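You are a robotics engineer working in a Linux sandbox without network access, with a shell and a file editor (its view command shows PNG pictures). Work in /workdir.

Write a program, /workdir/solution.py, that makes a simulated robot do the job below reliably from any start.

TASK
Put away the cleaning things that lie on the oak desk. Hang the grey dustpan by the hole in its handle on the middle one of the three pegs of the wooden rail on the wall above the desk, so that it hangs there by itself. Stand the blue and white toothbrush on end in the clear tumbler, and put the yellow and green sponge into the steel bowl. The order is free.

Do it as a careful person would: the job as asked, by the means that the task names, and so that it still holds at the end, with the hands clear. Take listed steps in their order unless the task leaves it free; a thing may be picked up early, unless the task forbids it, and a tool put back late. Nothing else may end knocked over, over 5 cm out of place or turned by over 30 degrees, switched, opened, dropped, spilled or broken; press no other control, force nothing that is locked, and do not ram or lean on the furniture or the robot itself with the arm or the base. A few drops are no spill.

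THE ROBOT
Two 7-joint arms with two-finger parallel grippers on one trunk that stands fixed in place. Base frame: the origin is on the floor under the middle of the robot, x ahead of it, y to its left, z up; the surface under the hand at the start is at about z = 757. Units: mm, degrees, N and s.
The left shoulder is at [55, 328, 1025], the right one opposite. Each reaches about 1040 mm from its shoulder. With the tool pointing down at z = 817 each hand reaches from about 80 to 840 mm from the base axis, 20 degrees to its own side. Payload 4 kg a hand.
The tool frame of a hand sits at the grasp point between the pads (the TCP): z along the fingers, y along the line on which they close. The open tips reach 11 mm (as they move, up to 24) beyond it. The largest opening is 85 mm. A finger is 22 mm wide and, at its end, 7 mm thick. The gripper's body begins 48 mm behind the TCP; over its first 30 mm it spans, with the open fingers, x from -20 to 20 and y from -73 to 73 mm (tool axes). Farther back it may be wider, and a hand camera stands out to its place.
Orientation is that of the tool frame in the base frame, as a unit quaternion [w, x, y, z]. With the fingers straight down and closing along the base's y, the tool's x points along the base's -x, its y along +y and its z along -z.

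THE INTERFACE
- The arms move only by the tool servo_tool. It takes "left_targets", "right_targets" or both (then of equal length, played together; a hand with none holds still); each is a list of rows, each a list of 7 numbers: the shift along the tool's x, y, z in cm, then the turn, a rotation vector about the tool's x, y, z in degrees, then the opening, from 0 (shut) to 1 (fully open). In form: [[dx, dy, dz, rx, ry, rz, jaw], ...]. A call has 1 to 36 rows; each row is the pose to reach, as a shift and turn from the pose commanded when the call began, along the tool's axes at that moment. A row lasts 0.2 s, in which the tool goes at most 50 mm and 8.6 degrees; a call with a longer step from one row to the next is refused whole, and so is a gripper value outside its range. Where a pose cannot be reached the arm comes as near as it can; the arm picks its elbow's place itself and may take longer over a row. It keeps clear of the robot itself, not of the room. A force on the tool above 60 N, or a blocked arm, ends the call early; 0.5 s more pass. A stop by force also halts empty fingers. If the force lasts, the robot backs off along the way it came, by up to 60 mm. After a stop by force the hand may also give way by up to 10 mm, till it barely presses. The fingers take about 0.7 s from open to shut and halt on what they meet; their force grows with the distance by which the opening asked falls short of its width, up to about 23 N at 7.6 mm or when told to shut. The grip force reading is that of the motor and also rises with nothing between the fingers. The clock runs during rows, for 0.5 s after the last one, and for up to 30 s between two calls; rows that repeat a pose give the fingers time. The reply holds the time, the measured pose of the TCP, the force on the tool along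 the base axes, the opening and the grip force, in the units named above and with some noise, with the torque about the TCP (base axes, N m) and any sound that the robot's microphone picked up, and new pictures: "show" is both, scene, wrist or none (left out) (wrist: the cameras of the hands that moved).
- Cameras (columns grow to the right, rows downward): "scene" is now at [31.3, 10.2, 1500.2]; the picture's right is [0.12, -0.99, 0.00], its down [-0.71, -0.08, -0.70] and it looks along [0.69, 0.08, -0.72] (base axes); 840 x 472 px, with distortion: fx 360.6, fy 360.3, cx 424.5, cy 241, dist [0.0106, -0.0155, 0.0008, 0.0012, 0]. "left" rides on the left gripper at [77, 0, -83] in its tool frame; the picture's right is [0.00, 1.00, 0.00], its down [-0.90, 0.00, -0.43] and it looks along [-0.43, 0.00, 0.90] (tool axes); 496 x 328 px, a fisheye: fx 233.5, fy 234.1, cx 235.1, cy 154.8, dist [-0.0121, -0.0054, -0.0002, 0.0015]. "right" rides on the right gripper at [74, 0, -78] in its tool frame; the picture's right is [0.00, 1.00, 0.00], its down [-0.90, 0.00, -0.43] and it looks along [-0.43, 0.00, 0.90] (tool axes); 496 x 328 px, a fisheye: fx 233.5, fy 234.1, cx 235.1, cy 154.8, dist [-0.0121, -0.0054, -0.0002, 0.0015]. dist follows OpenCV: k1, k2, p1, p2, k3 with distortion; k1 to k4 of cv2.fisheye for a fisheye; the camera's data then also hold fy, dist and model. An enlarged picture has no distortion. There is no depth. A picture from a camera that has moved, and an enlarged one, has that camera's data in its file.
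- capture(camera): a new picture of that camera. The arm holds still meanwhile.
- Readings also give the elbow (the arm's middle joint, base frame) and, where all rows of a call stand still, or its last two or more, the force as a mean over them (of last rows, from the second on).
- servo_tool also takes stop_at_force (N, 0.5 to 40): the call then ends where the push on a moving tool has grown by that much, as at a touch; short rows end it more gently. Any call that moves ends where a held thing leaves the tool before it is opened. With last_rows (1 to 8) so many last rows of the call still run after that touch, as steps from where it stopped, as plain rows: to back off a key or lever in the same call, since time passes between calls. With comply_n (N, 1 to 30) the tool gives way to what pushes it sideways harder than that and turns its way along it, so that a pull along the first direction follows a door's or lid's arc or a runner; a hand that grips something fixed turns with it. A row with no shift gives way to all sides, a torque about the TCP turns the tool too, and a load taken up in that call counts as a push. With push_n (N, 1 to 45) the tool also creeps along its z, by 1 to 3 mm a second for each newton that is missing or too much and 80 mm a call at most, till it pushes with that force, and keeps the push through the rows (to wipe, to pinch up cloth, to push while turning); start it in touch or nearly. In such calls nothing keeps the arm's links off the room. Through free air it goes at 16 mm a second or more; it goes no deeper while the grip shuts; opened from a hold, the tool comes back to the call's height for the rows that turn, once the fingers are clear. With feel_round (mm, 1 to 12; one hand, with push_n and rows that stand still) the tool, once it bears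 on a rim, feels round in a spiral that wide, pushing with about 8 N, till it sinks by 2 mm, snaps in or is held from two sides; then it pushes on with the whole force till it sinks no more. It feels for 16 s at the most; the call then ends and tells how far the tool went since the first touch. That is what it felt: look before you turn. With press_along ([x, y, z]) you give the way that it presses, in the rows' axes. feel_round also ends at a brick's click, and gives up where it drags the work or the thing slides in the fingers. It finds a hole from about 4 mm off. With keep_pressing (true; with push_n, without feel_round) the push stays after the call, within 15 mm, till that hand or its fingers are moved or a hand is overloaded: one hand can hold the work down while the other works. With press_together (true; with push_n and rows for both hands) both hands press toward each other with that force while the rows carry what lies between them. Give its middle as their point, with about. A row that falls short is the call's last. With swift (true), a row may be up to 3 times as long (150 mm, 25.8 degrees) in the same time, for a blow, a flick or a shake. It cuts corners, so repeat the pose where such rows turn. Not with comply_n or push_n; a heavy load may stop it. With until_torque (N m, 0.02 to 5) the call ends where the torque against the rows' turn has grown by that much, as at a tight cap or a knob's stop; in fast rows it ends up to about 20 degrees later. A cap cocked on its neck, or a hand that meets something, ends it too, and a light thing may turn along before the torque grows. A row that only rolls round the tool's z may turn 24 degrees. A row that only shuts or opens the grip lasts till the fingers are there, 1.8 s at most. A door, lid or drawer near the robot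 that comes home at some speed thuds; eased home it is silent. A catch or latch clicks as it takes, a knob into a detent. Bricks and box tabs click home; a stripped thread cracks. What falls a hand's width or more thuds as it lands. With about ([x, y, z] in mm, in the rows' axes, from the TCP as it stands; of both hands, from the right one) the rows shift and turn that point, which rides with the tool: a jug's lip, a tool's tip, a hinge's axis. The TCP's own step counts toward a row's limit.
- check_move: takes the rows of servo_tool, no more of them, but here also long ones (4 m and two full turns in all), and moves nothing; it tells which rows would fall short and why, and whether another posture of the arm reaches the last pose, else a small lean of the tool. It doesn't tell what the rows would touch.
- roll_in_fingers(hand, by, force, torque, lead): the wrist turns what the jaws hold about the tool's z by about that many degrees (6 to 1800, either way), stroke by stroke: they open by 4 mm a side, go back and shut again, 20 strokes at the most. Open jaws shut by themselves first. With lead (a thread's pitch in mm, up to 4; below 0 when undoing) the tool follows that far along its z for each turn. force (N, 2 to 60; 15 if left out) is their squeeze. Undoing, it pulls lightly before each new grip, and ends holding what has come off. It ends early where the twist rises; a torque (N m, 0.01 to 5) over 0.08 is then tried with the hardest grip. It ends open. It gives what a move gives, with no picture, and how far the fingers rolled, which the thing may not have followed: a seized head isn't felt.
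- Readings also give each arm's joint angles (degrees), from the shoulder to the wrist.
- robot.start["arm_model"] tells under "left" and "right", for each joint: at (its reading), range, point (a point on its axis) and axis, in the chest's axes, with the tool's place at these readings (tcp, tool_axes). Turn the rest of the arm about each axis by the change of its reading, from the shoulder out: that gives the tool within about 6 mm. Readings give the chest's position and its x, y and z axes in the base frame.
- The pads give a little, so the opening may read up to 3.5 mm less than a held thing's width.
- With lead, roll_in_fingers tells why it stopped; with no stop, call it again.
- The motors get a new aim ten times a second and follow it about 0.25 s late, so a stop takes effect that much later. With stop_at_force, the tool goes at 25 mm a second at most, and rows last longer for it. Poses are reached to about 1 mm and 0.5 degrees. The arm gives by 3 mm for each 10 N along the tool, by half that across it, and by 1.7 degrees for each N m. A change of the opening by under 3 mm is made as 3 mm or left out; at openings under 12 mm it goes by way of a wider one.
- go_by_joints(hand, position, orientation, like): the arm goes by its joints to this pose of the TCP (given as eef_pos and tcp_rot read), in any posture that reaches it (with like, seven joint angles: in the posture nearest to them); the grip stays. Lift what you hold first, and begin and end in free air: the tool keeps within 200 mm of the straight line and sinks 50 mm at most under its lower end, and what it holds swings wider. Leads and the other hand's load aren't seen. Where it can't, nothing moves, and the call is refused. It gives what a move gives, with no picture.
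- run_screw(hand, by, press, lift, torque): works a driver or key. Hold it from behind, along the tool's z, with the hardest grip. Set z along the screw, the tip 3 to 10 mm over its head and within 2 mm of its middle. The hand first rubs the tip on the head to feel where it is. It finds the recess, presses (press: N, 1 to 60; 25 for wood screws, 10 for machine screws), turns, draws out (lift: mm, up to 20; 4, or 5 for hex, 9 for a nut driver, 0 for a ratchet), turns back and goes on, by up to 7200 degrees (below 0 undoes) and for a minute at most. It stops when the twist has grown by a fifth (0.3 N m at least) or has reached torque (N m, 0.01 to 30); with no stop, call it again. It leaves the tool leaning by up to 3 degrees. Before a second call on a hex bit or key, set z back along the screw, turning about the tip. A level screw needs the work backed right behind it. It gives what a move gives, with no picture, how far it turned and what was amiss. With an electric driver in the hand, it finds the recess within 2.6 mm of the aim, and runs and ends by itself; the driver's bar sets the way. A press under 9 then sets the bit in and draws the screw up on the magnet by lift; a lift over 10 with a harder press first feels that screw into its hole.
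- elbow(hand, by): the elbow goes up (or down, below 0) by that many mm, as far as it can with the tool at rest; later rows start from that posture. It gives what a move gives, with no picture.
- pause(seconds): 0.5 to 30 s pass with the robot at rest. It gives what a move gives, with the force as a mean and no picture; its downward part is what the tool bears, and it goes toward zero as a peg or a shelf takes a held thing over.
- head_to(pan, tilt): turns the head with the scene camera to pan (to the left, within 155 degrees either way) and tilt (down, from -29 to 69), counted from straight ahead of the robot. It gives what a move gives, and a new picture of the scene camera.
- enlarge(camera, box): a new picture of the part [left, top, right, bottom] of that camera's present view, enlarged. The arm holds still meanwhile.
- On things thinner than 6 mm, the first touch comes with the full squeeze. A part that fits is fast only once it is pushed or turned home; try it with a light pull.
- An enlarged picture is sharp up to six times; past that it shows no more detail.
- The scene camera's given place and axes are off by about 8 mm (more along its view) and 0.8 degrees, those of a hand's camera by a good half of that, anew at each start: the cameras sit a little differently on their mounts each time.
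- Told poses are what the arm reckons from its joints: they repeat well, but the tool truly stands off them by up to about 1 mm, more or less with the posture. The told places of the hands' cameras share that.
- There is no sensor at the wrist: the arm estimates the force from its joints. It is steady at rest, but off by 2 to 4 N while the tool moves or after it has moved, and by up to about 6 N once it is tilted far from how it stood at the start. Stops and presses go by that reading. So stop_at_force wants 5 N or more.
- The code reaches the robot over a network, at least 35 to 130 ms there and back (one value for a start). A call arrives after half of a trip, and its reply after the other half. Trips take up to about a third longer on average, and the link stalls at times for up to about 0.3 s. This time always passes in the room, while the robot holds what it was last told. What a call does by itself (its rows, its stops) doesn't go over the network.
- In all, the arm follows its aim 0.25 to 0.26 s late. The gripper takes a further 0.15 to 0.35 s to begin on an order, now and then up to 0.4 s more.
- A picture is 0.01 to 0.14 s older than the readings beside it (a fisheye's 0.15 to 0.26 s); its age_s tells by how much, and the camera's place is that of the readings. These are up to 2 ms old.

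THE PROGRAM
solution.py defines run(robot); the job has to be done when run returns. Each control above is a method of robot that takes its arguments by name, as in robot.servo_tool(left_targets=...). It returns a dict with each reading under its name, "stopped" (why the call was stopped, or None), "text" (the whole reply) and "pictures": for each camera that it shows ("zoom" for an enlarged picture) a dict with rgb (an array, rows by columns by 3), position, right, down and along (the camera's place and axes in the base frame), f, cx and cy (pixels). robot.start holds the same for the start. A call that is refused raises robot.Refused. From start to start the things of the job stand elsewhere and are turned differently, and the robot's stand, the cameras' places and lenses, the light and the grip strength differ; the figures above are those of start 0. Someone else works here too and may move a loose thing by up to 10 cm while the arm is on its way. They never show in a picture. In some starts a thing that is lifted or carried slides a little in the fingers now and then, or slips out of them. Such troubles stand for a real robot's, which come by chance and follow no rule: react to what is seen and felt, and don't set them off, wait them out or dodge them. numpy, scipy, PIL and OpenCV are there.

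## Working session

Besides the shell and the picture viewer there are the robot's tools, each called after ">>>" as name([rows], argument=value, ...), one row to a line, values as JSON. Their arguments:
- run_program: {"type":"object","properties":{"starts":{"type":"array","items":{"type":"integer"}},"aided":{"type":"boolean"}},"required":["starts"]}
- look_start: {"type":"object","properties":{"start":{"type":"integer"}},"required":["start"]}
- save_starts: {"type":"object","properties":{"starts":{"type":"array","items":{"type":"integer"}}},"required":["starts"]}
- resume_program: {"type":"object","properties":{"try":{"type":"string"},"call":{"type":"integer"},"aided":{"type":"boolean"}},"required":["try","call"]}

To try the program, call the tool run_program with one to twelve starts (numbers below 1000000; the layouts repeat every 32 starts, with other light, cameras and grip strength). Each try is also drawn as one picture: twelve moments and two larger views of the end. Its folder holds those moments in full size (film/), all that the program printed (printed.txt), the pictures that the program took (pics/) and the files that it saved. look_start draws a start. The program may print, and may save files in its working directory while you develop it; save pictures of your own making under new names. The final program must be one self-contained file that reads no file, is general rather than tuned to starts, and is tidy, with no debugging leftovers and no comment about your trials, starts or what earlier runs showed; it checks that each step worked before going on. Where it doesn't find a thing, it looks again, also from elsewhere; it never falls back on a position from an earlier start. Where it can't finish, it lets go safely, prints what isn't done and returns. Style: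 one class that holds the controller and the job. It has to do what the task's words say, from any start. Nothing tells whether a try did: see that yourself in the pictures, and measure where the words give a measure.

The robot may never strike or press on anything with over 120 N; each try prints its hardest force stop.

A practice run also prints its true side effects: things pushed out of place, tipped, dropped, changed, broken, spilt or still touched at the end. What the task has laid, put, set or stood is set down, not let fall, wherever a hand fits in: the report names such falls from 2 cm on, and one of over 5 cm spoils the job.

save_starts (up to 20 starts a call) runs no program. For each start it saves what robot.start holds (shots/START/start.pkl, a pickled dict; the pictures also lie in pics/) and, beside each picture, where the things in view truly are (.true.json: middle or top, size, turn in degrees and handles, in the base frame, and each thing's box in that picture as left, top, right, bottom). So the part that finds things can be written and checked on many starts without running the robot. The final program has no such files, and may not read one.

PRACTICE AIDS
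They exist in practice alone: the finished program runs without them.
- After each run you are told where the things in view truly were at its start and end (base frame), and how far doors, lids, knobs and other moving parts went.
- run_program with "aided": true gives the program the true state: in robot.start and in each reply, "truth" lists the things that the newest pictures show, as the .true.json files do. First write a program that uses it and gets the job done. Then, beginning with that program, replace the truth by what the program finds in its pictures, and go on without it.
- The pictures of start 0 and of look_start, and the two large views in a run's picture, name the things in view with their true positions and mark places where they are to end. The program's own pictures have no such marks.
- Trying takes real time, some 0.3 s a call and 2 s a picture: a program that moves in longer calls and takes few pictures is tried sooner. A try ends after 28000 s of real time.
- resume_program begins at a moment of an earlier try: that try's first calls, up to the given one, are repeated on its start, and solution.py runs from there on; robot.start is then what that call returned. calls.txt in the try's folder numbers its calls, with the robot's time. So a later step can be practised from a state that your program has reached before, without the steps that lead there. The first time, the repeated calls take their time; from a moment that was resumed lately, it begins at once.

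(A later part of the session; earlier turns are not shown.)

View /workdir/dev/v.png

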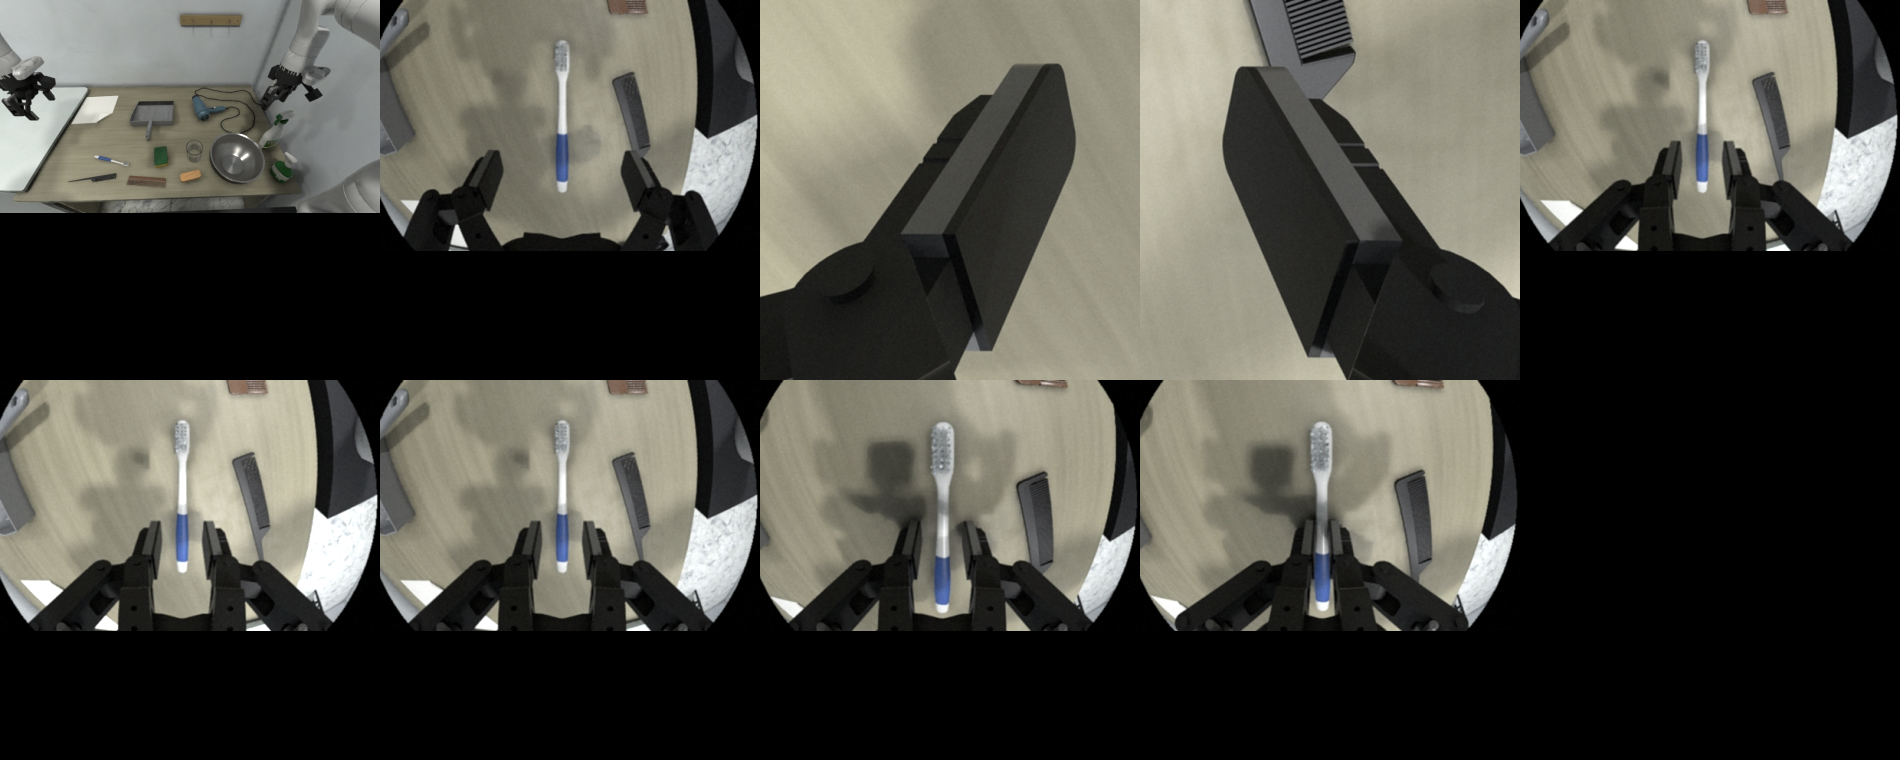

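```bash
cd /workdir; ls -la . src dev runs; cat src/10_head.py; cat src/20_motion.py
```

```text
.:
total 52
drwxr-xr-x  8 agent agent  4096 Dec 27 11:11 .
drwxr-xr-x 22 root  root   4096 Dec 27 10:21 ..
drwxr-xr-x  2 agent agent  4096 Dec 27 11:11 dev
drwxr-xr-x  2 agent agent  4096 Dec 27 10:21 pics
drwxr-xr-x  8 agent agent  4096 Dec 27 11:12 runs
drwxr-xr-x 34 agent agent  4096 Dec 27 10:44 shots
-rw-r--r--  1 agent agent 18108 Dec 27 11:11 solution.py
drwxr-xr-x  2 agent agent  4096 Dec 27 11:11 src
drwxr-xr-x  3 agent agent  4096 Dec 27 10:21 start0

dev:
total 17332
drwxr-xr-x 2 agent agent    4096 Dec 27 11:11 .
drwxr-xr-x 8 agent agent    4096 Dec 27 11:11 ..
-rw-r--r-- 1 agent agent    1983 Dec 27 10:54 a1.py
-rw-r--r-- 1 agent agent    1910 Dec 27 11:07 aik.py
-rw-r--r-- 1 agent agent    5906 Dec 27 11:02 base.py
-rw-r--r-- 1 agent agent    2074 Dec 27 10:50 kin.py
-rw-r--r-- 1 agent agent 3860648 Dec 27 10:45 m0.png
-rw-r--r-- 1 agent agent 4268240 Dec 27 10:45 m1.png
-rw-r--r-- 1 agent agent 4012300 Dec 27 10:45 m2.png
-rw-r--r-- 1 agent agent 4137093 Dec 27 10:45 m3.png
-rw-r--r-- 1 agent agent     709 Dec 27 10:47 mont.py
-rw-r--r-- 1 agent agent     909 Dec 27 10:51 t1.py
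-rw-r--r-- 1 agent agent    1590 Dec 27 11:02 t2.py
-rw-r--r-- 1 agent agent    2809 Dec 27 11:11 t3.py
-rw-r--r-- 1 agent agent   34952 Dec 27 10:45 truth.txt
-rw-r--r-- 1 agent agent 1372661 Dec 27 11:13 v.png

runs:
total 32
drwxr-xr-x 8 agent agent 4096 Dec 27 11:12 .
drwxr-xr-x 8 agent agent 4096 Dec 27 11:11 ..
drwxr-xr-x 3 agent agent 4096 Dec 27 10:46 003_start17
drwxr-xr-x 4 agent agent 4096 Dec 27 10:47 004_start0
drwxr-xr-x 4 agent agent 4096 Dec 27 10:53 005_start0
drwxr-xr-x 4 agent agent 4096 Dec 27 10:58 006_start7
drwxr-xr-x 4 agent agent 4096 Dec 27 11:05 007_start7
drwxr-xr-x 4 agent agent 4096 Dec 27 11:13 008_start2

src:
total 28
drwxr-xr-x 2 agent agent  4096 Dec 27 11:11 .
drwxr-xr-x 8 agent agent  4096 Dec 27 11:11 ..
-rw-r--r-- 1 agent agent  2999 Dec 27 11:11 10_head.py
-rw-r--r-- 1 agent agent 12300 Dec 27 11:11 20_motion.py
"""Put the sponge into the bowl, stand the toothbrush in the tumbler and hang up the dustpan.

Lengths are mm and angles degrees, in the base frame. A pose is (position, rotation matrix).
A thing on the desk is (xy, heading).
"""
import cv2
import numpy as np
from scipy import ndimage, optimize
from scipy.spatial.transform import Rotation

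X, Y, Z = np.eye(3)
DESK = 757.0

# The arms: shoulders, lengths of upper arm, forearm and hand, and the sense of each joint.
SHOULDER = {"left": np.array([60.0, 329.0, 1025.0]), "right": np.array([60.0, -329.0, 1025.0])}
UPPER_ARM, FOREARM, HAND = 420.8, 314.4, 309.5
SENSE = {"left": np.array([-1, 1, 1, 1, 1, 1, 1]), "right": np.array([1, 1, -1, 1, -1, 1, -1])}
REST = {"left": np.array([400.0, 470.0, 1130.0]), "right": np.array([400.0, -310.0, 1130.0])}
FULL_OPENING = 85.0

# The things. The dustpan is measured from its hole, the toothbrush from the end of its handle.
SPONGE_SIZE = np.array([90.0, 60.0, 32.0])
BOWL_RADIUS, BOWL_HEIGHT, BOWL_FLOOR = 120.0, 100.0, 6.0
TUMBLER_RADIUS, TUMBLER_HEIGHT, TUMBLER_FLOOR = 39.0, 92.0, 10.0
BRUSH_LENGTH, BRUSH_BLUE, BRUSH_AXIS = 190.0, (22.0, 92.0), 5.0
PAN_TIP, PAN_BACK, PAN_LIP, PAN_HALF, PAN_HEIGHT = -14.5, 108.0, 328.5, 122.5, 64.0
HANDLE_AXIS, HANDLE_WIDTH, HOLE_WIDTH = 49.0, 21.5, 9.0
RAIL_LENGTH, RAIL_HEIGHT, RAIL_DEPTH = 320.0, 45.0, 16.0
PEG_LENGTH, PEG_WIDTH, PEG_RISE = 68.0, 3.6, 7.0


def unit(vector):
    return np.asarray(vector, float) / np.linalg.norm(vector)


def turn(axis, degrees):
    return Rotation.from_rotvec(unit(axis) * np.radians(degrees)).as_matrix()


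def towards(heading):
    return np.array([np.cos(np.radians(heading)), np.sin(np.radians(heading)), 0.0])


def heading_of(vector):
    return np.degrees(np.arctan2(vector[1], vector[0]))


def wrap(degrees, period=360.0):
    return (degrees + period / 2) % period - period / 2


def aim(fingers, camera_side):
    """The tool's rotation with its z along `fingers` and its x toward `camera_side`."""
    z = unit(fingers)
    x = unit(camera_side - np.dot(camera_side, z) * z)
    return np.column_stack([x, np.cross(z, x), z])


def above_desk(xy, height):
    return np.array([xy[0], xy[1], DESK + height])


def raised(pose, by):
    return pose[0] + by * Z, pose[1]


def tip_reach(opening):
    """How far the finger tips stand beyond the TCP at this opening."""
    return 24.0 - 13.0 * (max(opening - 10.0, 0.0) / 75.0) ** 2


class Tidier:
    """The controller and the job. A step that goes wrong raises RuntimeError and is begun anew."""

    def __init__(self, robot):
        self.robot = robot
        self.state = dict(robot.start)
        self.limits = np.array(robot.start["arm_model"]["left"]["range"], float)
        self.opening = {hand: FULL_OPENING for hand in SHOULDER}
        self.mount_error = {"left": np.zeros(3), "right": np.zeros(3), "scene": np.zeros(3)}
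        self.things = {}
        self.clutter = None
        self.peg = None
        self.wall = 900.0
        self.done = set()

    # ------------------------------------------------------------------ moving the arms

    def call(self, control, **arguments):
        try:
            reply = getattr(self.robot, control)(**arguments)
        except self.robot.Refused as refusal:
            raise RuntimeError(f"{control} was refused: {refusal}") from refusal
        self.state.update(reply)
        return reply

    def pose(self, hand):
        w, x, y, z = self.state[hand + "_tcp_rot"]
        return np.array(self.state[hand + "_eef_pos"], float), Rotation.from_quat([x, y, z, w]).as_matrix()

    def joints(self, hand):
        return np.array(self.state[hand + "_joint angles"], float)

    def width(self, hand):
        return self.state[hand + "_width"]

    def set_jaws(self, hand, opening):
        self.opening[hand] = opening
        self.call("servo_tool", **{hand + "_targets": [[0, 0, 0, 0, 0, 0, opening / FULL_OPENING]]})

    def glide(self, hand, *poses, step=25.0, spin=5.0, touch=None):
        """Go straight through the poses, easing in and out. With `touch` (N): True if it met something."""
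        keys = [self.pose(hand), *poses]
        turns = [Rotation.from_matrix(a[1].T @ b[1]).as_rotvec() for a, b in zip(keys, keys[1:])]
        lengths = [max(np.linalg.norm(b[0] - a[0]) / step, np.degrees(np.linalg.norm(t)) / spin, 1e-6)
                   for a, b, t in zip(keys, keys[1:], turns)]
        pace = np.ones(int(np.ceil(sum(lengths))) + 2)
        pace[[0, -1]] = 0.5
        marks = np.interp(np.cumsum(pace) / pace.sum(), np.cumsum([0, *lengths]) / sum(lengths), range(len(keys)))
        path = []
        for mark in marks:
            i = min(int(mark), len(turns) - 1)
            path.append((keys[i][0] + (mark - i) * (keys[i + 1][0] - keys[i][0]),
                         keys[i][1] @ Rotation.from_rotvec((mark - i) * turns[i]).as_matrix()))
        guard = {} if touch is None else {"stop_at_force": touch}
        for first in range(0, len(path), 36):
            here, axes = self.pose(hand)
            rows = [[*(axes.T @ (p - here) / 10), *Rotation.from_matrix(axes.T @ r).as_rotvec(degrees=True),
                     self.opening[hand] / FULL_OPENING] for p, r in path[first:first + 36]]
            stopped = self.call("servo_tool", **{hand + "_targets": np.round(rows, 4).tolist()}, **guard)["stopped"]
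            if stopped and touch is not None and "blocked" not in stopped:
                return True
            if stopped:
                raise RuntimeError(stopped)
        if np.linalg.norm(self.pose(hand)[0] - poses[-1][0]) > 8:
            raise RuntimeError(f"the {hand} hand fell short of its aim")
        return False

    def swing(self, hand, joints, pose=None):
        """Go by the joints, in pieces short enough that each keeps close to a straight line."""
        start = self.joints(hand)
        track = np.array([self.forward(hand, q)[0][0] for q in np.linspace(start, joints, 11)])
        bulge = np.linalg.norm(track - np.linspace(track[0], track[-1], 11), axis=1).max()
        if bulge > 150 or track[:, 2].min() < min(track[0, 2], track[-1, 2]) - 30:
            self.swing(hand, (start + joints) / 2)
            self.swing(hand, joints, pose)
            return
        position, axes = pose or self.forward(hand, joints)[0]
        x, y, z, w = Rotation.from_matrix(axes).as_quat().tolist()
        reply = self.call("go_by_joints", hand=hand, position=position.tolist(), orientation=[w, x, y, z],
                          like=joints.tolist())
        if reply["stopped"]:
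            raise RuntimeError(reply["stopped"])

    def travel(self, hand, pose, joints):
        """Bring the empty hand to a pose by the shortest of a few ways that keeps clear of everything."""
        start = self.joints(hand)
        ways = [[start, joints]]
        for lift in (80, 160, 260):
            up_from, up_to = self.lifted(hand, start, lift), self.lifted(hand, joints, lift)
            ways += [[start, up_from, joints], [start, up_to, joints], [start, up_from, up_to, joints]]
        for tuck in (start, joints, (start + joints) / 2):
            ways.append([start, self.lifted(hand, start, 160), np.r_[tuck[0], 5, 0, 100, tuck[4:]],
                         self.lifted(hand, joints, 160), joints])
        needed = min(40.0, *(self.room_at(hand, q) - 3 for q in (start, joints)))
        for way in ways:
            legs = [np.linspace(a, b, int(np.abs(b - a).max() / 5) + 2) for a, b in zip(way, way[1:])]
            if all(self.room_at(hand, q) >= needed for leg in legs for q in leg):
                for stop in way[1:-1]:
                    self.swing(hand, stop)
                self.swing(hand, joints, pose)
                return
        raise RuntimeError(f"no clear way for the {hand} hand")

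    def rest(self, hand):
        """Take the hand up and to its own side, out of the view and out of the other's way."""
        position, axes = self.pose(hand)
        if np.linalg.norm(position - REST[hand]) < 10 and axes[2, 2] < -0.99 and self.joints(hand)[1] > -10:
            return
        plans = [self.plan(hand, [(REST[hand], aim(-Z, towards(h)))]) for h in (-150, -90, -30, 30, 90, 150)]
        joints = min((p for p in plans if p), key=lambda p: p[0])[1][0]
        self.travel(hand, self.forward(hand, joints)[0], joints)

    # ------------------------------------------------------------------ kinematics and clearance

    @staticmethod
    def forward(hand, joints):
        """The tool's pose, the elbow and the wrist at these joint angles."""
        q = joints * SENSE[hand]
        upper, fore, tool = Rotation.from_euler(
            "ZYZ", [[q[0], q[1], q[2]], [0, q[3], q[4]], [0, q[5], q[6] + 180]], degrees=True).as_matrix()
        elbow = SHOULDER[hand] + UPPER_ARM * upper[:, 2]
        wrist = elbow + FOREARM * (upper @ fore)[:, 2]
        axes = upper @ fore @ tool
        return (wrist + HAND * axes[:, 2], axes), elbow, wrist

    @staticmethod
    def solve(hand, pose, swivel, flipped):
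        """Joint angles for a pose, the elbow `swivel` degrees off its highest place; None out of reach."""
        wrist = pose[0] - HAND * pose[1][:, 2] - SHOULDER[hand]
        span = np.linalg.norm(wrist)
        if not 260 < span < UPPER_ARM + FOREARM - 5:
            return None
        line = wrist / span
        along = (UPPER_ARM ** 2 - FOREARM ** 2 + span ** 2) / (2 * span)
        elbow = along * line + np.sqrt(UPPER_ARM ** 2 - along ** 2) * turn(line, swivel) @ unit(Z - line[2] * line)
        pan, pitch = heading_of(elbow), np.degrees(np.arccos(elbow[2] / UPPER_ARM))
        if np.dot(elbow[:2], wrist[:2]) < 0:
            pan, pitch = wrap(pan + 180), -pitch
        upper = turn(Z, pan) @ turn(Y, pitch)
        fore = upper.T @ (wrist - elbow) / FOREARM
        twist, bend = heading_of(fore), np.degrees(np.arccos(fore[2]))
        rest = (upper @ turn(Z, twist) @ turn(Y, bend)).T @ pose[1] @ turn(Z, 180)
        sign = -1 if flipped else 1
        return SENSE[hand] * np.array([
            pan, pitch, twist, bend, heading_of(sign * rest[:, 2]),
            sign * np.degrees(np.arccos(np.clip(rest[2, 2], -1, 1))), heading_of(sign * rest[2] * [-1, 1, 0])])

    def plan(self, hand, poses, flips=(False, True)):
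        """(cost, joint angles) of the best posture that carries through all the poses, or None."""
        plans = []
        outward = np.sign(SHOULDER[hand][1])
        for flipped in flips:
            for swivel in (0, -15, 15, -28, 28):
                track = [self.solve(hand, pose, swivel, flipped) for pose in poses]
                if any(q is None for q in track):
                    return None
                track = np.array(track)
                margin = np.minimum(track - self.limits[:, 0], self.limits[:, 1] - track).min()
                if margin < 6 or np.abs(np.diff(track, axis=0)).max(initial=0) > 120:
                    continue
                arms = [self.forward(hand, q)[1:] for q in track]
                if any(outward * e[1] > max(outward * w[1], abs(SHOULDER[hand][1])) + 50 for e, w in arms):
                    continue
                change = np.abs(track[0] - self.joints(hand))
                plans.append((change.max() + change[5] + 2 * abs(swivel) + 4 * max(0, 20 - margin), track))
        return min(plans, key=lambda p: p[0], default=None)

    def lifted(self, hand, joints, by):
        """The like posture with the tool as much as `by` higher, as far as the arm reaches."""
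        pose = self.forward(hand, joints)[0]
        for lift in np.arange(by, 0, -20):
            options = [self.solve(hand, raised(pose, lift), swivel, joints[5] < 0) for swivel in range(-30, 31, 10)]
            options = [q for q in options if q is not None and (q > self.limits[:, 0] + 3).all()
                       and (q < self.limits[:, 1] - 3).all() and np.abs(q - joints).max() < 70]
            if options:
                return min(options, key=lambda q: np.linalg.norm(q - joints))
        return joints

    @staticmethod
    def hand_points(opening):
        """Points on the outside of the fingers, gripper, hand camera and wrist, in the tool frame."""
        half, tip = opening / 2, tip_reach(opening)
        knuckle = 63 + 10 * opening / FULL_OPENING
        slabs = [(11, half, half + 8, tip), (11, half, half + 10, tip - 18), (11, half, half + 20, tip - 37),
                 (20, half / 2, half + 30, -35), (20, 20, knuckle, -50), (20, 20, knuckle, -78)]
        points = [(x, side * y, z) for width, inner, outer, z in slabs for side in (-1, 1)
                  for x in (-width, 0, width) for y in (inner, (inner + outer) / 2, outer)]
        points += [towards(h) * (42 if z > -140 else 50) + z * Z
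                   for z in range(-80, -361, -35) for h in range(0, 360, 30)]
        points += [(x, y, z) for x in (55, 75, 97) for y in (-18, 18) for z in (-66, -102)]
        points += [(x, y, z) for x in (60, 95) for y in (-48, 0, 48) for z in (-140, -178)]
        return np.array(points, float)

    def obstacles(self, skip=()):
        """The known things as upright prisms: (middle, heading, half sizes, corner radius, height)."""
        shapes = {
            "sponge": [(0, SPONGE_SIZE[:2] / 2, 0, SPONGE_SIZE[2])],
            "bowl": [(0, (0, 0), BOWL_RADIUS, BOWL_HEIGHT)],
            "tumbler": [(0, (0, 0), TUMBLER_RADIUS + 1, TUMBLER_HEIGHT)],
            "standing brush": [(45, (45, 0), 22, 180)],
            "dustpan": [((PAN_BACK + PAN_LIP) / 2, ((PAN_LIP - PAN_BACK) / 2, PAN_HALF), 0, PAN_HEIGHT),
                        (PAN_BACK / 2, (PAN_BACK / 2, 0), HANDLE_WIDTH / 2 + 2, PAN_HEIGHT)]}
        return [(xy + ahead * towards(heading)[:2], heading, half, radius, height)
                for name, (xy, heading) in self.things.items() if name not in skip
                for ahead, half, radius, height in shapes.get(name, [])]

    def room(self, points, skip=()):
        """The least distance from the points to the known things and to the wall ahead."""
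        least = self.wall - points[:, 0].max()
        for middle, heading, half, radius, height in self.obstacles(skip):
            local = np.abs((points[:, :2] - middle) @ turn(Z, heading)[:2, :2]) - half
            beside = np.linalg.norm(np.maximum(local, 0), axis=1) + np.minimum(local.max(axis=1), 0) - radius
            over = points[:, 2] - DESK - height
            least = min(least, np.where((beside > 0) & (over > 0), np.hypot(beside, over),
                                        np.maximum(beside, over)).min())
        return least

    def hand_room(self, poses, opening, skip=()):
        shape = self.hand_points(opening)
        return self.room(np.vstack([position + shape @ axes.T for position, axes in poses]), skip)

    def room_at(self, hand, joints):
        """Clearance in passing: also from low clutter, and from tall things and the wall at the desk's right end."""
        (position, axes), elbow, wrist = self.forward(hand, joints)
        points = position + self.hand_points(self.opening[hand]) @ axes.T
        over_corner = np.maximum(points[:, 1] + 300, points[:, 2] - DESK - 290).min()
        side_wall = min(points[:, 1].min(), elbow[1] - 50, wrist[1] - 50) + 500
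        return min(self.room(points), points[:, 2].min() - DESK - 60, over_corner, side_wall)
```

```bash
cd /workdir; cat dev/t3.py; cat dev/base.py; cat dev/mont.py; head -60 dev/truth.txt
```

```text
def run(robot):
    j=Tidier(robot)
    np.set_printoptions(precision=1,suppress=True,linewidth=170)
    def T(n):
        for t in j.state['truth']:
            if t['name']==n: return t
    def say(h,tag=''):
        p,R=j.pose(h); print(tag,'t',j.state['time_s'],p,'q',np.round(j.joints(h)),'w',j.width(h),j.state[h+'_grasp_force'],'F',j.state[h+'_wrist_force'],j.state['stopped'])
    cap=lambda c: j.call('capture',camera=c)
    j.rest('right'); say('right'); j.rest('left'); say('left'); cap('scene')
    h='left'
    for rep in range(2):
        t=T('toothbrush'); b=towards(t['yaw']); c=np.array(t['centre'])
        g=(above_desk(c+b*20,26),aim(-Z,b)); hov=raised(g,60)
        pl=j.plan(h,[hov,g]); print(pl)
        j.travel(h,hov,pl[1][0]); say(h,'hover'); v=cap(h)
        if rep==0:
            j.call('enlarge',camera=h,box=[90,180,180,270]); j.call('enlarge',camera=h,box=[290,180,380,270])
        j.set_jaws(h,30); cap(h)
    print(j.glide(h,raised(g,-8),touch=8)); say(h,'touch'); cap(h)
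    j.glide(h,raised(j.pose(h),4)); say(h,'up'); j.set_jaws(h,0); say(h,'grip'); cap(h); print(T('toothbrush'))
    j.glide(h,raised(g,200)); say(h,'lift'); cap(h); print(T('toothbrush'))
    cap('scene'); tu=np.array(T('tumbler')['centre'])
    R=aim([0,-np.cos(.3),-np.sin(.3)],Z); foot=np.array([-115,0,21.])
    def at(f): return (f-R@foot,R)
    top=at(above_desk(tu+[0,0,0],115)); bot=at(above_desk(tu+[0,12,0],0))
    pl=j.plan(h,[top,bot]); print(pl)
    j.swing(h,pl[1][0],top); say(h,'over'); cap(h); cap('scene'); print(T('toothbrush'))
    j.glide(h,at(above_desk(tu+[0,0,0],80)))
    print(j.glide(h,bot,touch=5)); say(h,'bottom'); cap(h); cap('scene'); print(T('toothbrush'))
    j.set_jaws(h,35); cap(h); print(T('toothbrush'))
    p,R=j.pose(h); j.glide(h,(p-60*R[:,2]+20*Z,R)); cap(h); j.rest(h); cap('scene'); print(T('toothbrush'))
    h='right'
    for rep in range(2):
        t=T('sponge'); c=np.array(t['centre']); k=np.array(t['corners'])[:,:2]; e=max((k[1]-k[0],k[2]-k[1]),key=np.linalg.norm)
        opts=[]
        for a in (0,180):
            g=(above_desk(c,24),aim(-Z,towards(heading_of(e)+a))); pl=j.plan(h,[raised(g,70),g])
            if pl: opts.append((pl[0],g,pl[1]))
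        _,g,q=min(opts,key=lambda o:o[0]); j.travel(h,raised(g,70),q[0]); say(h,'hover'); cap(h)
    print(j.glide(h,g,touch=8)); say(h,'down'); cap(h)
    for w in (55,50,45): j.set_jaws(h,w); say(h,'grip')
    cap(h); j.glide(h,raised(g,140)); say(h,'lift'); cap(h); print(T('sponge'))
    cap('scene'); bo=np.array(T('steel mixing bowl')['centre']); o=(above_desk(bo,164),g[1])
    j.glide(h,o); say(h,'bowl'); cap(h)
    print(j.glide(h,raised(o,-145),touch=6)); say(h,'down'); cap(h); print(T('sponge'))
    j.set_jaws(h,75); j.glide(h,o); cap(h); print(T('sponge')); j.rest(h); cap('scene')
import numpy as np, cv2, pickle
from scipy.spatial.transform import Rotation as Rot
np.set_printoptions(precision=1,suppress=True,linewidth=170)
def unit(v):
    v=np.asarray(v,float); return v/np.linalg.norm(v)
def rot(axis,deg): return Rot.from_rotvec(unit(axis)*np.radians(deg)).as_matrix()
def frame(z,x):
    z=unit(z); x=unit(np.asarray(x,float)-np.dot(x,z)*z); return np.column_stack([x,np.cross(z,x),z])
def down(yaw): return frame([0,0,-1],[np.cos(np.radians(yaw)),np.sin(np.radians(yaw)),0])
class Dev:
    def __init__(s,robot):
        s.robot=robot; s.s=dict(robot.start); s.jaw={h:min(1,s.s[h+'_width']/85) for h in('left','right')}; s.log=[]
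        s.model=s.s.get('arm_model')
    def call(s,name,**k):
        r=getattr(s.robot,name)(**k); s.s.update(r); return r
    def pose(s,h):
        w,x,y,z=s.s[h+'_tcp_rot']; return np.array(s.s[h+'_eef_pos'],float),Rot.from_quat([x,y,z,w]).as_matrix()
    def say(s,h,tag=''):
        p,R=s.pose(h); print(tag,'t',s.s['time_s'],p,'x',R[:,0].round(2).tolist(),'z',R[:,2].round(2).tolist(),'q',np.round(s.s[h+'_joint angles']),'w',s.s[h+'_width'],s.s[h+'_grasp_force'],'F',s.s[h+'_wrist_force'],s.s[h+'_moment'],s.s['stopped'])
    def truth(s,name):
        for t in s.s.get('truth',[]):
            if t['name']==name: return t
    def move(s,h,p=None,R=None,jaw=None,v=30,w=6,hold=0,**k):
        p0,R0=s.pose(h); p=p0 if p is None else np.array(p,float); R=R0 if R is None else R
        if jaw is not None: s.jaw[h]=jaw
        d=R0.T@(p-p0); rv=np.degrees(Rot.from_matrix(R0.T@R).as_rotvec())
        n=max(1,int(np.ceil(max(np.linalg.norm(d)/v,np.linalg.norm(rv)/w))))
        m=min(n,34)
        rows=[[*(d*i/n/10),*(rv*i/n),s.jaw[h]] for i in range(1,m+1)]
        rows+= [rows[-1]]*hold
        r=s.call('servo_tool',**{h+'_targets':[[float(x) for x in q] for q in rows]},**k)
        if m<n and not r['stopped']: return s.move(h,p,R,None,v,w,hold,**k)
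        return r
    def grip(s,h,jaw):
        s.jaw[h]=jaw; return s.call('servo_tool',**{h+'_targets':[[0,0,0,0,0,0,jaw]]})
    def joints(s,h,p,R,like=None):
        x,y,z,w=Rot.from_matrix(R).as_quat()
        k={} if like is None else {'like':[float(a) for a in like]}
        return s.call('go_by_joints',hand=h,position=[float(a) for a in p],orientation=[float(a) for a in(w,x,y,z)],**k)
    def cap(s,c): return s.call('capture',camera=c)['pictures'][c]
    def zoom(s,c,box): return s.call('enlarge',camera=c,box=[int(b) for b in box])['pictures']['zoom']
def project(c,P):
    d=(np.asarray(P,float)-c['position'])@np.array([c['right'],c['down'],c['along']]).T
    x,y,z=d[...,0],d[...,1],d[...,2]
    if c.get('model')=='fisheye':
        r=np.hypot(x,y)+1e-9;t=np.arctan2(r,z);k=c['dist'];td=t*(1+k[0]*t**2+k[1]*t**4+k[2]*t**6+k[3]*t**8);u,v=x*td/r,y*td/r
    else:
        u,v=x/z,y/z
        if 'dist' in c:
            k1,k2,p1,p2,k3=c['dist'];r2=u*u+v*v;g=1+k1*r2+k2*r2**2+k3*r2**3
            u,v=u*g+2*p1*u*v+p2*(r2+2*u*u),v*g+p1*(r2+2*v*v)+2*p2*u*v
    return np.stack([c['f']*u+c['cx'],c.get('fy',c['f'])*v+c['cy']],-1)
def ray(c,uv):
    uv=np.asarray(uv,float);sh=uv.shape[:-1]
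    K=np.array([[c['f'],0,c['cx']],[0,c.get('fy',c['f']),c['cy']],[0,0,1]]);p=uv.reshape(-1,1,2)
    if c.get('model')=='fisheye': n=cv2.fisheye.undistortPoints(p,K,np.array(c['dist'],float))
    else: n=cv2.undistortPoints(p,K,np.array(c.get('dist',np.zeros(5)),float))
    n=np.c_[n.reshape(-1,2),np.ones(len(n))]@np.array([c['right'],c['down'],c['along']])
    return (n/np.linalg.norm(n,axis=1)[:,None]).reshape(*sh,3)
def onz(c,uv,z):
    r=ray(c,uv); return c['position']+r*((z-c['position'][2])/r[...,2])[...,None]
def tri(cs,uvs):
    A=np.zeros((3,3));b=np.zeros(3);L=[]
    for c,uv in zip(cs,uvs):
        r=ray(c,uv);M=np.eye(3)-np.outer(r,r);A+=M;b+=M@c['position'];L.append((M,np.array(c['position'])))
    p=np.linalg.solve(A,b); return p,np.array([np.linalg.norm(M@(p-o)) for M,o in L])
def load(path):
    import json
    c=json.load(open(path[:-4]+'.json'));c={k:(np.array(v) if isinstance(v,list) else v) for k,v in c.items()};c['rgb']=cv2.imread(path)[...,::-1].copy();return c
def around(c,P,r):
    u,v=project(c,P);H,W=c['rgb'].shape[:2];u=np.clip(u,r,W-r);v=np.clip(v,r,H-r);return [u-r,v-r,u+r,v+r]
class Arm:
    def __init__(s,start,side):
        m=start['arm_model'][side]; c=np.array(start['chest position']); A=np.array(start['chest axes']).T
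        s.at=np.array(m['at']); s.lim=np.array(m['range']); s.pt=np.array(m['point'])@A.T+c
        s.ax=np.array(m['axis'])@A.T; s.ax/=np.linalg.norm(s.ax,axis=1)[:,None]
        s.tcp=A@np.array(m['tcp'])+c; s.R=A@np.array(m['tool_axes']).T
    def fk(s,q):
        R=np.eye(3);t=np.zeros(3);P=[];Ax=[]
        rs=Rot.from_rotvec(s.ax*np.radians(np.asarray(q)-s.at)[:,None]).as_matrix()
        for i in range(7):
            P.append(R@s.pt[i]+t);Ax.append(R@s.ax[i])
            r=rs[i]; t=t+R@(s.pt[i]-r@s.pt[i]); R=R@r
        return R@s.tcp+t,R@s.R,np.array(P),np.array(Ax)
    def ik(s,p,R,q0,it=60):
        q=np.array(q0,float);W=np.diag([1,1,.3,1,1,1,1.])
        for k in range(it):
            t,Q,P,Ax=s.fk(q)
            e=np.r_[p-t,300*Rot.from_matrix(R@Q.T).as_rotvec()]
            J=np.vstack([np.cross(Ax,t-P).T,300*Ax.T])
            Ji=W@J.T@np.linalg.inv(J@W@J.T+100*np.eye(6))
            d=Ji@e
            if k<it-10: d[:]+=(np.eye(7)-Ji@J)[:,2]*np.radians(q0[2]-q[2])*0.5
            d*=min(1,0.3/max(abs(d).max(),1e-9))
            q=np.clip(q+np.degrees(d),s.lim[:,0]+3,s.lim[:,1]-3)
        return q,np.linalg.norm(e)
def follow(s,h,poses,**k):
    i=0
    while i<len(poses):
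        p0,R0=s.pose(h)
        rows=[[*(R0.T@(p-p0)/10),*np.degrees(Rot.from_matrix(R0.T@R).as_rotvec()),s.jaw[h]] for p,R in poses[i:i+36]]
        r=s.call('servo_tool',**{h+'_targets':[[float(x) for x in q] for q in rows]},**k); i+=36
        if r['stopped']: break
    return r
Dev.follow=follow
import sys,cv2,numpy as np
def mont(files,cols,out,w=None,gain=1.0):
    ims=[cv2.imread(f) if isinstance(f,str) else f for f in files]
    if w: ims=[cv2.resize(i,(w,int(i.shape[0]*w/i.shape[1])),interpolation=cv2.INTER_AREA if w<i.shape[1] else cv2.INTER_CUBIC) for i in ims]
    H=max(i.shape[0] for i in ims);W=max(i.shape[1] for i in ims)
    rows=(len(ims)+cols-1)//cols
    M=np.zeros((rows*H,cols*W,3),np.uint8)
    for k,i in enumerate(ims):
        r,c=divmod(k,cols); M[r*H:r*H+i.shape[0],c*W:c*W+i.shape[1]]=np.clip(i.astype(float)*gain,0,255)
    cv2.imwrite(out,M)
if __name__=='__main__':
    mont(sys.argv[4:],int(sys.argv[1]),'/workdir/dev/v.png',int(sys.argv[2]) or None,float(sys.argv[3]))
0 [6.6, 45.8] [373.7, 335.9, 1129.6] [373.4, -335.0, 1129.1] [0.1, -0.1, 1024.9]
    dustpan {'centre': [642.0, 200.0, 789.0], 'size': [343.0, 245.0, 64.0], 'yaw': 0.0, 'foot_top_z': [757.0, 821.0], 'handles': [[523.0, 200.0, 806.0]]}
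    middle peg {'top': [932.0, -150.0, 1226.0], 'size': [12.0, 68.0], 'yaw': -90.0}
    toothbrush {'centre': [396.0, 265.0, 765.0], 'size': [190.0, 15.0, 17.0], 'yaw': 118.0, 'foot_top_z': [757.0, 774.0], 'handles': [[414.0, 232.0, 761.0]]}
    tumbler {'centre': [489.0, -1.0, 803.0], 'size': [80.0, 78.0, 92.0], 'yaw': -45.0, 'foot_top_z': [757.0, 849.0]}
    sponge {'centre': [369.0, 46.0, 773.0], 'corners': [[398.0, 1.0, 774.0], [399.0, 90.0, 786.0], [340.0, 91.0, 760.0], [339.0, 2.0, 760.0]], 'top_z': 789.0}
    steel mixing bowl {'centre': [350.0, -230.0, 807.0], 'size': [240.0, 236.0, 100.0], 'yaw': -90.0, 'foot_top_z': [757.0, 857.0]}
    other [('surface spray bottle', [450.0, -435.0, 892.0]), ('soap dispenser', [290.0, -430.0, 825.0]), ('tail comb', [295.0, 430.0, 759.0]), ('comb', [280.0, 180.0, 759.0])]
1 [-1.1, 46.3] [374.1, 335.3, 1129.6] [373.2, -336.1, 1128.7] [-0.0, -0.0, 1024.8]
    dustpan {'centre': [692.0, 150.0, 789.0], 'size': [343.0, 245.0, 64.0], 'yaw': 0.0, 'foot_top_z': [757.0, 821.0], 'handles': [[573.0, 150.0, 806.0]]}
    middle peg {'top': [982.0, -200.0, 1226.0], 'size': [12.0, 68.0], 'yaw': -90.0}
    toothbrush {'centre': [490.0, 394.0, 765.0], 'size': [190.0, 15.0, 17.0], 'yaw': 56.0, 'foot_top_z': [757.0, 774.0], 'handles': [[469.0, 362.0, 761.0]]}
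    tumbler {'centre': [510.0, -97.0, 803.0], 'size': [80.0, 78.0, 92.0], 'yaw': 10.0, 'foot_top_z': [757.0, 849.0]}
    sponge {'centre': [420.0, 70.0, 773.0], 'corners': [[450.0, 25.0, 760.0], [450.0, 115.0, 760.0], [390.0, 115.0, 760.0], [390.0, 25.0, 786.0]], 'top_z': 789.0}
    steel mixing bowl {'centre': [400.0, -280.0, 807.0], 'size': [240.0, 236.0, 100.0], 'yaw': -90.0, 'foot_top_z': [757.0, 857.0]}
    other [('surface spray bottle', [500.0, -485.0, 892.0]), ('soap dispenser', [340.0, -480.0, 825.0]), ('tail comb', [345.0, 380.0, 759.0]), ('comb', [330.0, 130.0, 759.0]), ('nail brush', [340.0, -70.0, 774.0])]
2 [-1.5, 46.8] [373.9, 335.5, 1129.8] [498.9, -335.6, 1129.5] [-0.1, -0.0, 1024.8]
    dustpan {'centre': [642.0, 200.0, 789.0], 'size': [343.0, 245.0, 64.0], 'yaw': 0.0, 'foot_top_z': [757.0, 821.0], 'handles': [[523.0, 200.0, 806.0]]}
    middle peg {'top': [932.0, -150.0, 1226.0], 'size': [12.0, 68.0], 'yaw': -90.0}
    toothbrush {'centre': [384.0, 370.0, 765.0], 'size': [190.0, 15.0, 17.0], 'yaw': -106.0, 'foot_top_z': [757.0, 774.0], 'handles': [[394.0, 407.0, 761.0]]}
    tumbler {'centre': [397.0, -41.0, 803.0], 'size': [80.0, 78.0, 92.0], 'yaw': -75.0, 'foot_top_z': [757.0, 849.0]}
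    sponge {'centre': [392.0, 125.0, 773.0], 'corners': [[441.0, 102.0, 786.0], [432.0, 161.0, 760.0], [343.0, 148.0, 760.0], [352.0, 89.0, 760.0]], 'top_z': 789.0}
    steel mixing bowl {'centre': [350.0, -230.0, 807.0], 'size': [240.0, 236.0, 100.0], 'yaw': -90.0, 'foot_top_z': [757.0, 857.0]}
    other [('surface spray bottle', [450.0, -435.0, 892.0]), ('tail comb', [295.0, 430.0, 759.0]), ('hair dryer plug', [750.0, -538.0, 897.0]), ('soap dispenser', [290.0, -430.0, 825.0]), ('comb', [280.0, 180.0, 759.0])]
3 [-10.5, 47.5] [374.1, 335.2, 1129.5] [373.8, -335.4, 1129.3] [0.1, 0.1, 1024.9]
    dustpan {'centre': [692.0, 200.0, 789.0], 'size': [343.0, 245.0, 64.0], 'yaw': 0.0, 'foot_top_z': [757.0, 821.0], 'handles': [[573.0, 200.0, 806.0]]}
    middle peg {'top': [982.0, -150.0, 1226.0], 'size': [12.0, 68.0], 'yaw': -90.0}
    toothbrush {'centre': [354.0, 310.0, 765.0], 'size': [190.0, 15.0, 17.0], 'yaw': -1.0, 'foot_top_z': [757.0, 774.0], 'handles': [[316.0, 311.0, 761.0]]}
    tumbler {'centre': [566.0, 7.0, 803.0], 'size': [80.0, 78.0, 92.0], 'yaw': -126.0, 'foot_top_z': [757.0, 849.0]}
    sponge {'centre': [417.0, 114.0, 773.0], 'corners': [[461.0, 82.0, 760.0], [430.0, 166.0, 760.0], [373.0, 146.0, 774.0], [404.0, 62.0, 786.0]], 'top_z': 789.0}
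    steel mixing bowl {'centre': [450.0, -220.0, 807.0], 'size': [240.0, 236.0, 100.0], 'yaw': -91.0, 'foot_top_z': [757.0, 857.0]}
    other [('surface spray bottle', [500.0, -435.0, 892.0]), ('soap dispenser', [340.0, -430.0, 825.0]), ('tail comb', [345.0, 430.0, 759.0]), ('comb', [330.0, 180.0, 759.0])]
4 [10.3, 48.7] [374.0, 335.5, 1129.9] [498.9, -334.7, 1129.5] [-0.1, 0.1, 1024.7]
    dustpan {'centre': [642.0, 200.0, 789.0], 'size': [343.0, 245.0, 64.0], 'yaw': 0.0, 'foot_top_z': [757.0, 821.0], 'handles': [[523.0, 200.0, 806.0]]}
    middle peg {'top': [932.0, -150.0, 1226.0], 'size': [12.0, 68.0], 'yaw': -90.0}
    toothbrush {'centre': [448.0, 407.0, 765.0], 'size': [190.0, 15.0, 17.0], 'yaw': 26.0, 'foot_top_z': [757.0, 774.0], 'handles': [[414.0, 390.0, 761.0]]}
    tumbler {'centre': [391.0, -20.0, 803.0], 'size': [80.0, 78.0, 92.0], 'yaw': -136.0, 'foot_top_z': [757.0, 849.0]}
    sponge {'centre': [371.0, 152.0, 773.0], 'corners': [[409.0, 190.0, 774.0], [350.0, 202.0, 760.0], [333.0, 114.0, 760.0], [392.0, 102.0, 760.0]], 'top_z': 789.0}
    steel mixing bowl {'centre': [350.0, -230.0, 807.0], 'size': [240.0, 236.0, 100.0], 'yaw': -90.0, 'foot_top_z': [757.0, 857.0]}
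    other [('surface spray bottle', [450.0, -435.0, 892.0]), ('tail comb', [295.0, 430.0, 759.0]), ('hair dryer plug', [750.0, -538.0, 897.0]), ('soap dispenser', [290.0, -430.0, 825.0]), ('comb', [280.0, 180.0, 759.0])]
5 [-2.4, 46.8] [373.8, 335.0, 1129.1] [373.7, -335.3, 1129.4] [-0.1, 0.2, 1024.6]
    dustpan {'centre': [642.0, 150.0, 789.0], 'size': [343.0, 245.0, 64.0], 'yaw': 0.0, 'foot_top_z': [757.0, 821.0], 'handles': [[523.0, 150.0, 806.0]]}
    middle peg {'top': [932.0, -200.0, 1226.0], 'size': [12.0, 68.0], 'yaw': -90.0}
    toothbrush {'centre': [332.0, 407.0, 765.0], 'size': [190.0, 15.0, 17.0], 'yaw': -89.0, 'foot_top_z': [757.0, 774.0], 'handles': [[331.0, 445.0, 761.0]]}
    tumbler {'centre': [395.0, -88.0, 803.0], 'size': [80.0, 78.0, 92.0], 'yaw': 4.0, 'foot_top_z': [757.0, 849.0]}
    sponge {'centre': [401.0, 66.0, 773.0], 'corners': [[445.0, 97.0, 786.0], [390.0, 119.0, 760.0], [357.0, 35.0, 760.0], [412.0, 13.0, 774.0]], 'top_z': 789.0}
    steel mixing bowl {'centre': [350.0, -280.0, 807.0], 'size': [240.0, 236.0, 100.0], 'yaw': -90.0, 'foot_top_z': [757.0, 857.0]}
    other [('surface spray bottle', [450.0, -485.0, 892.0]), ('soap dispenser', [290.0, -480.0, 825.0]), ('tail comb', [295.0, 380.0, 759.0]), ('comb', [280.0, 130.0, 759.0]), ('nail brush', [290.0, -70.0, 774.0])]
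6 [-1.6, 45.2] [373.7, 335.4, 1129.5] [499.3, -335.2, 1129.6] [-0.1, 0.1, 1024.7]
    dustpan {'centre': [692.0, 200.0, 789.0], 'size': [343.0, 245.0, 64.0], 'yaw': 0.0, 'foot_top_z': [757.0, 821.0], 'handles': [[573.0, 200.0, 806.0]]}
    middle peg {'top': [982.0, -150.0, 1226.0], 'size': [12.0, 68.0], 'yaw': -90.0}
    toothbrush {'centre': [450.0, 450.0, 765.0], 'size': [190.0, 15.0, 17.0], 'yaw': -49.0, 'foot_top_z': [757.0, 774.0], 'handles': [[425.0, 479.0, 761.0]]}
    tumbler {'centre': [501.0, -46.0, 803.0], 'size': [80.0, 78.0, 92.0], 'yaw': 94.0, 'foot_top_z': [757.0, 849.0]}
    sponge {'centre': [452.0, 152.0, 773.0], 'corners': [[494.0, 119.0, 760.0], [467.0, 204.0, 774.0], [410.0, 185.0, 760.0], [438.0, 100.0, 760.0]], 'top_z': 789.0}
    steel mixing bowl {'centre': [400.0, -230.0, 807.0], 'size': [240.0, 236.0, 100.0], 'yaw': -90.0, 'foot_top_z': [757.0, 857.0]}
    other [('surface spray bottle', [500.0, -435.0, 892.0]), ('soap dispenser', [340.0, -430.0, 825.0]), ('tail comb', [345.0, 430.0, 759.0]), ('comb', [330.0, 180.0, 759.0]), ('hair dryer plug', [800.0, -538.0, 897.0])]
7 [-13.7, 42.5] [373.9, 335.3, 1128.9] [373.7, -335.5, 1129.3] [-0.0, 0.1, 1024.7]
    dustpan {'centre': [642.0, 100.0, 789.0], 'size': [343.0, 245.0, 64.0], 'yaw': 0.0, 'foot_top_z': [757.0, 821.0], 'handles': [[523.0, 100.0, 806.0]]}
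    middle peg {'top': [932.0, -250.0, 1226.0], 'size': [12.0, 68.0], 'yaw': -90.0}
    toothbrush {'centre': [428.0, 340.0, 765.0], 'size': [190.0, 15.0, 17.0], 'yaw': 59.0, 'foot_top_z': [757.0, 774.0], 'handles': [[409.0, 307.0, 761.0]]}
```

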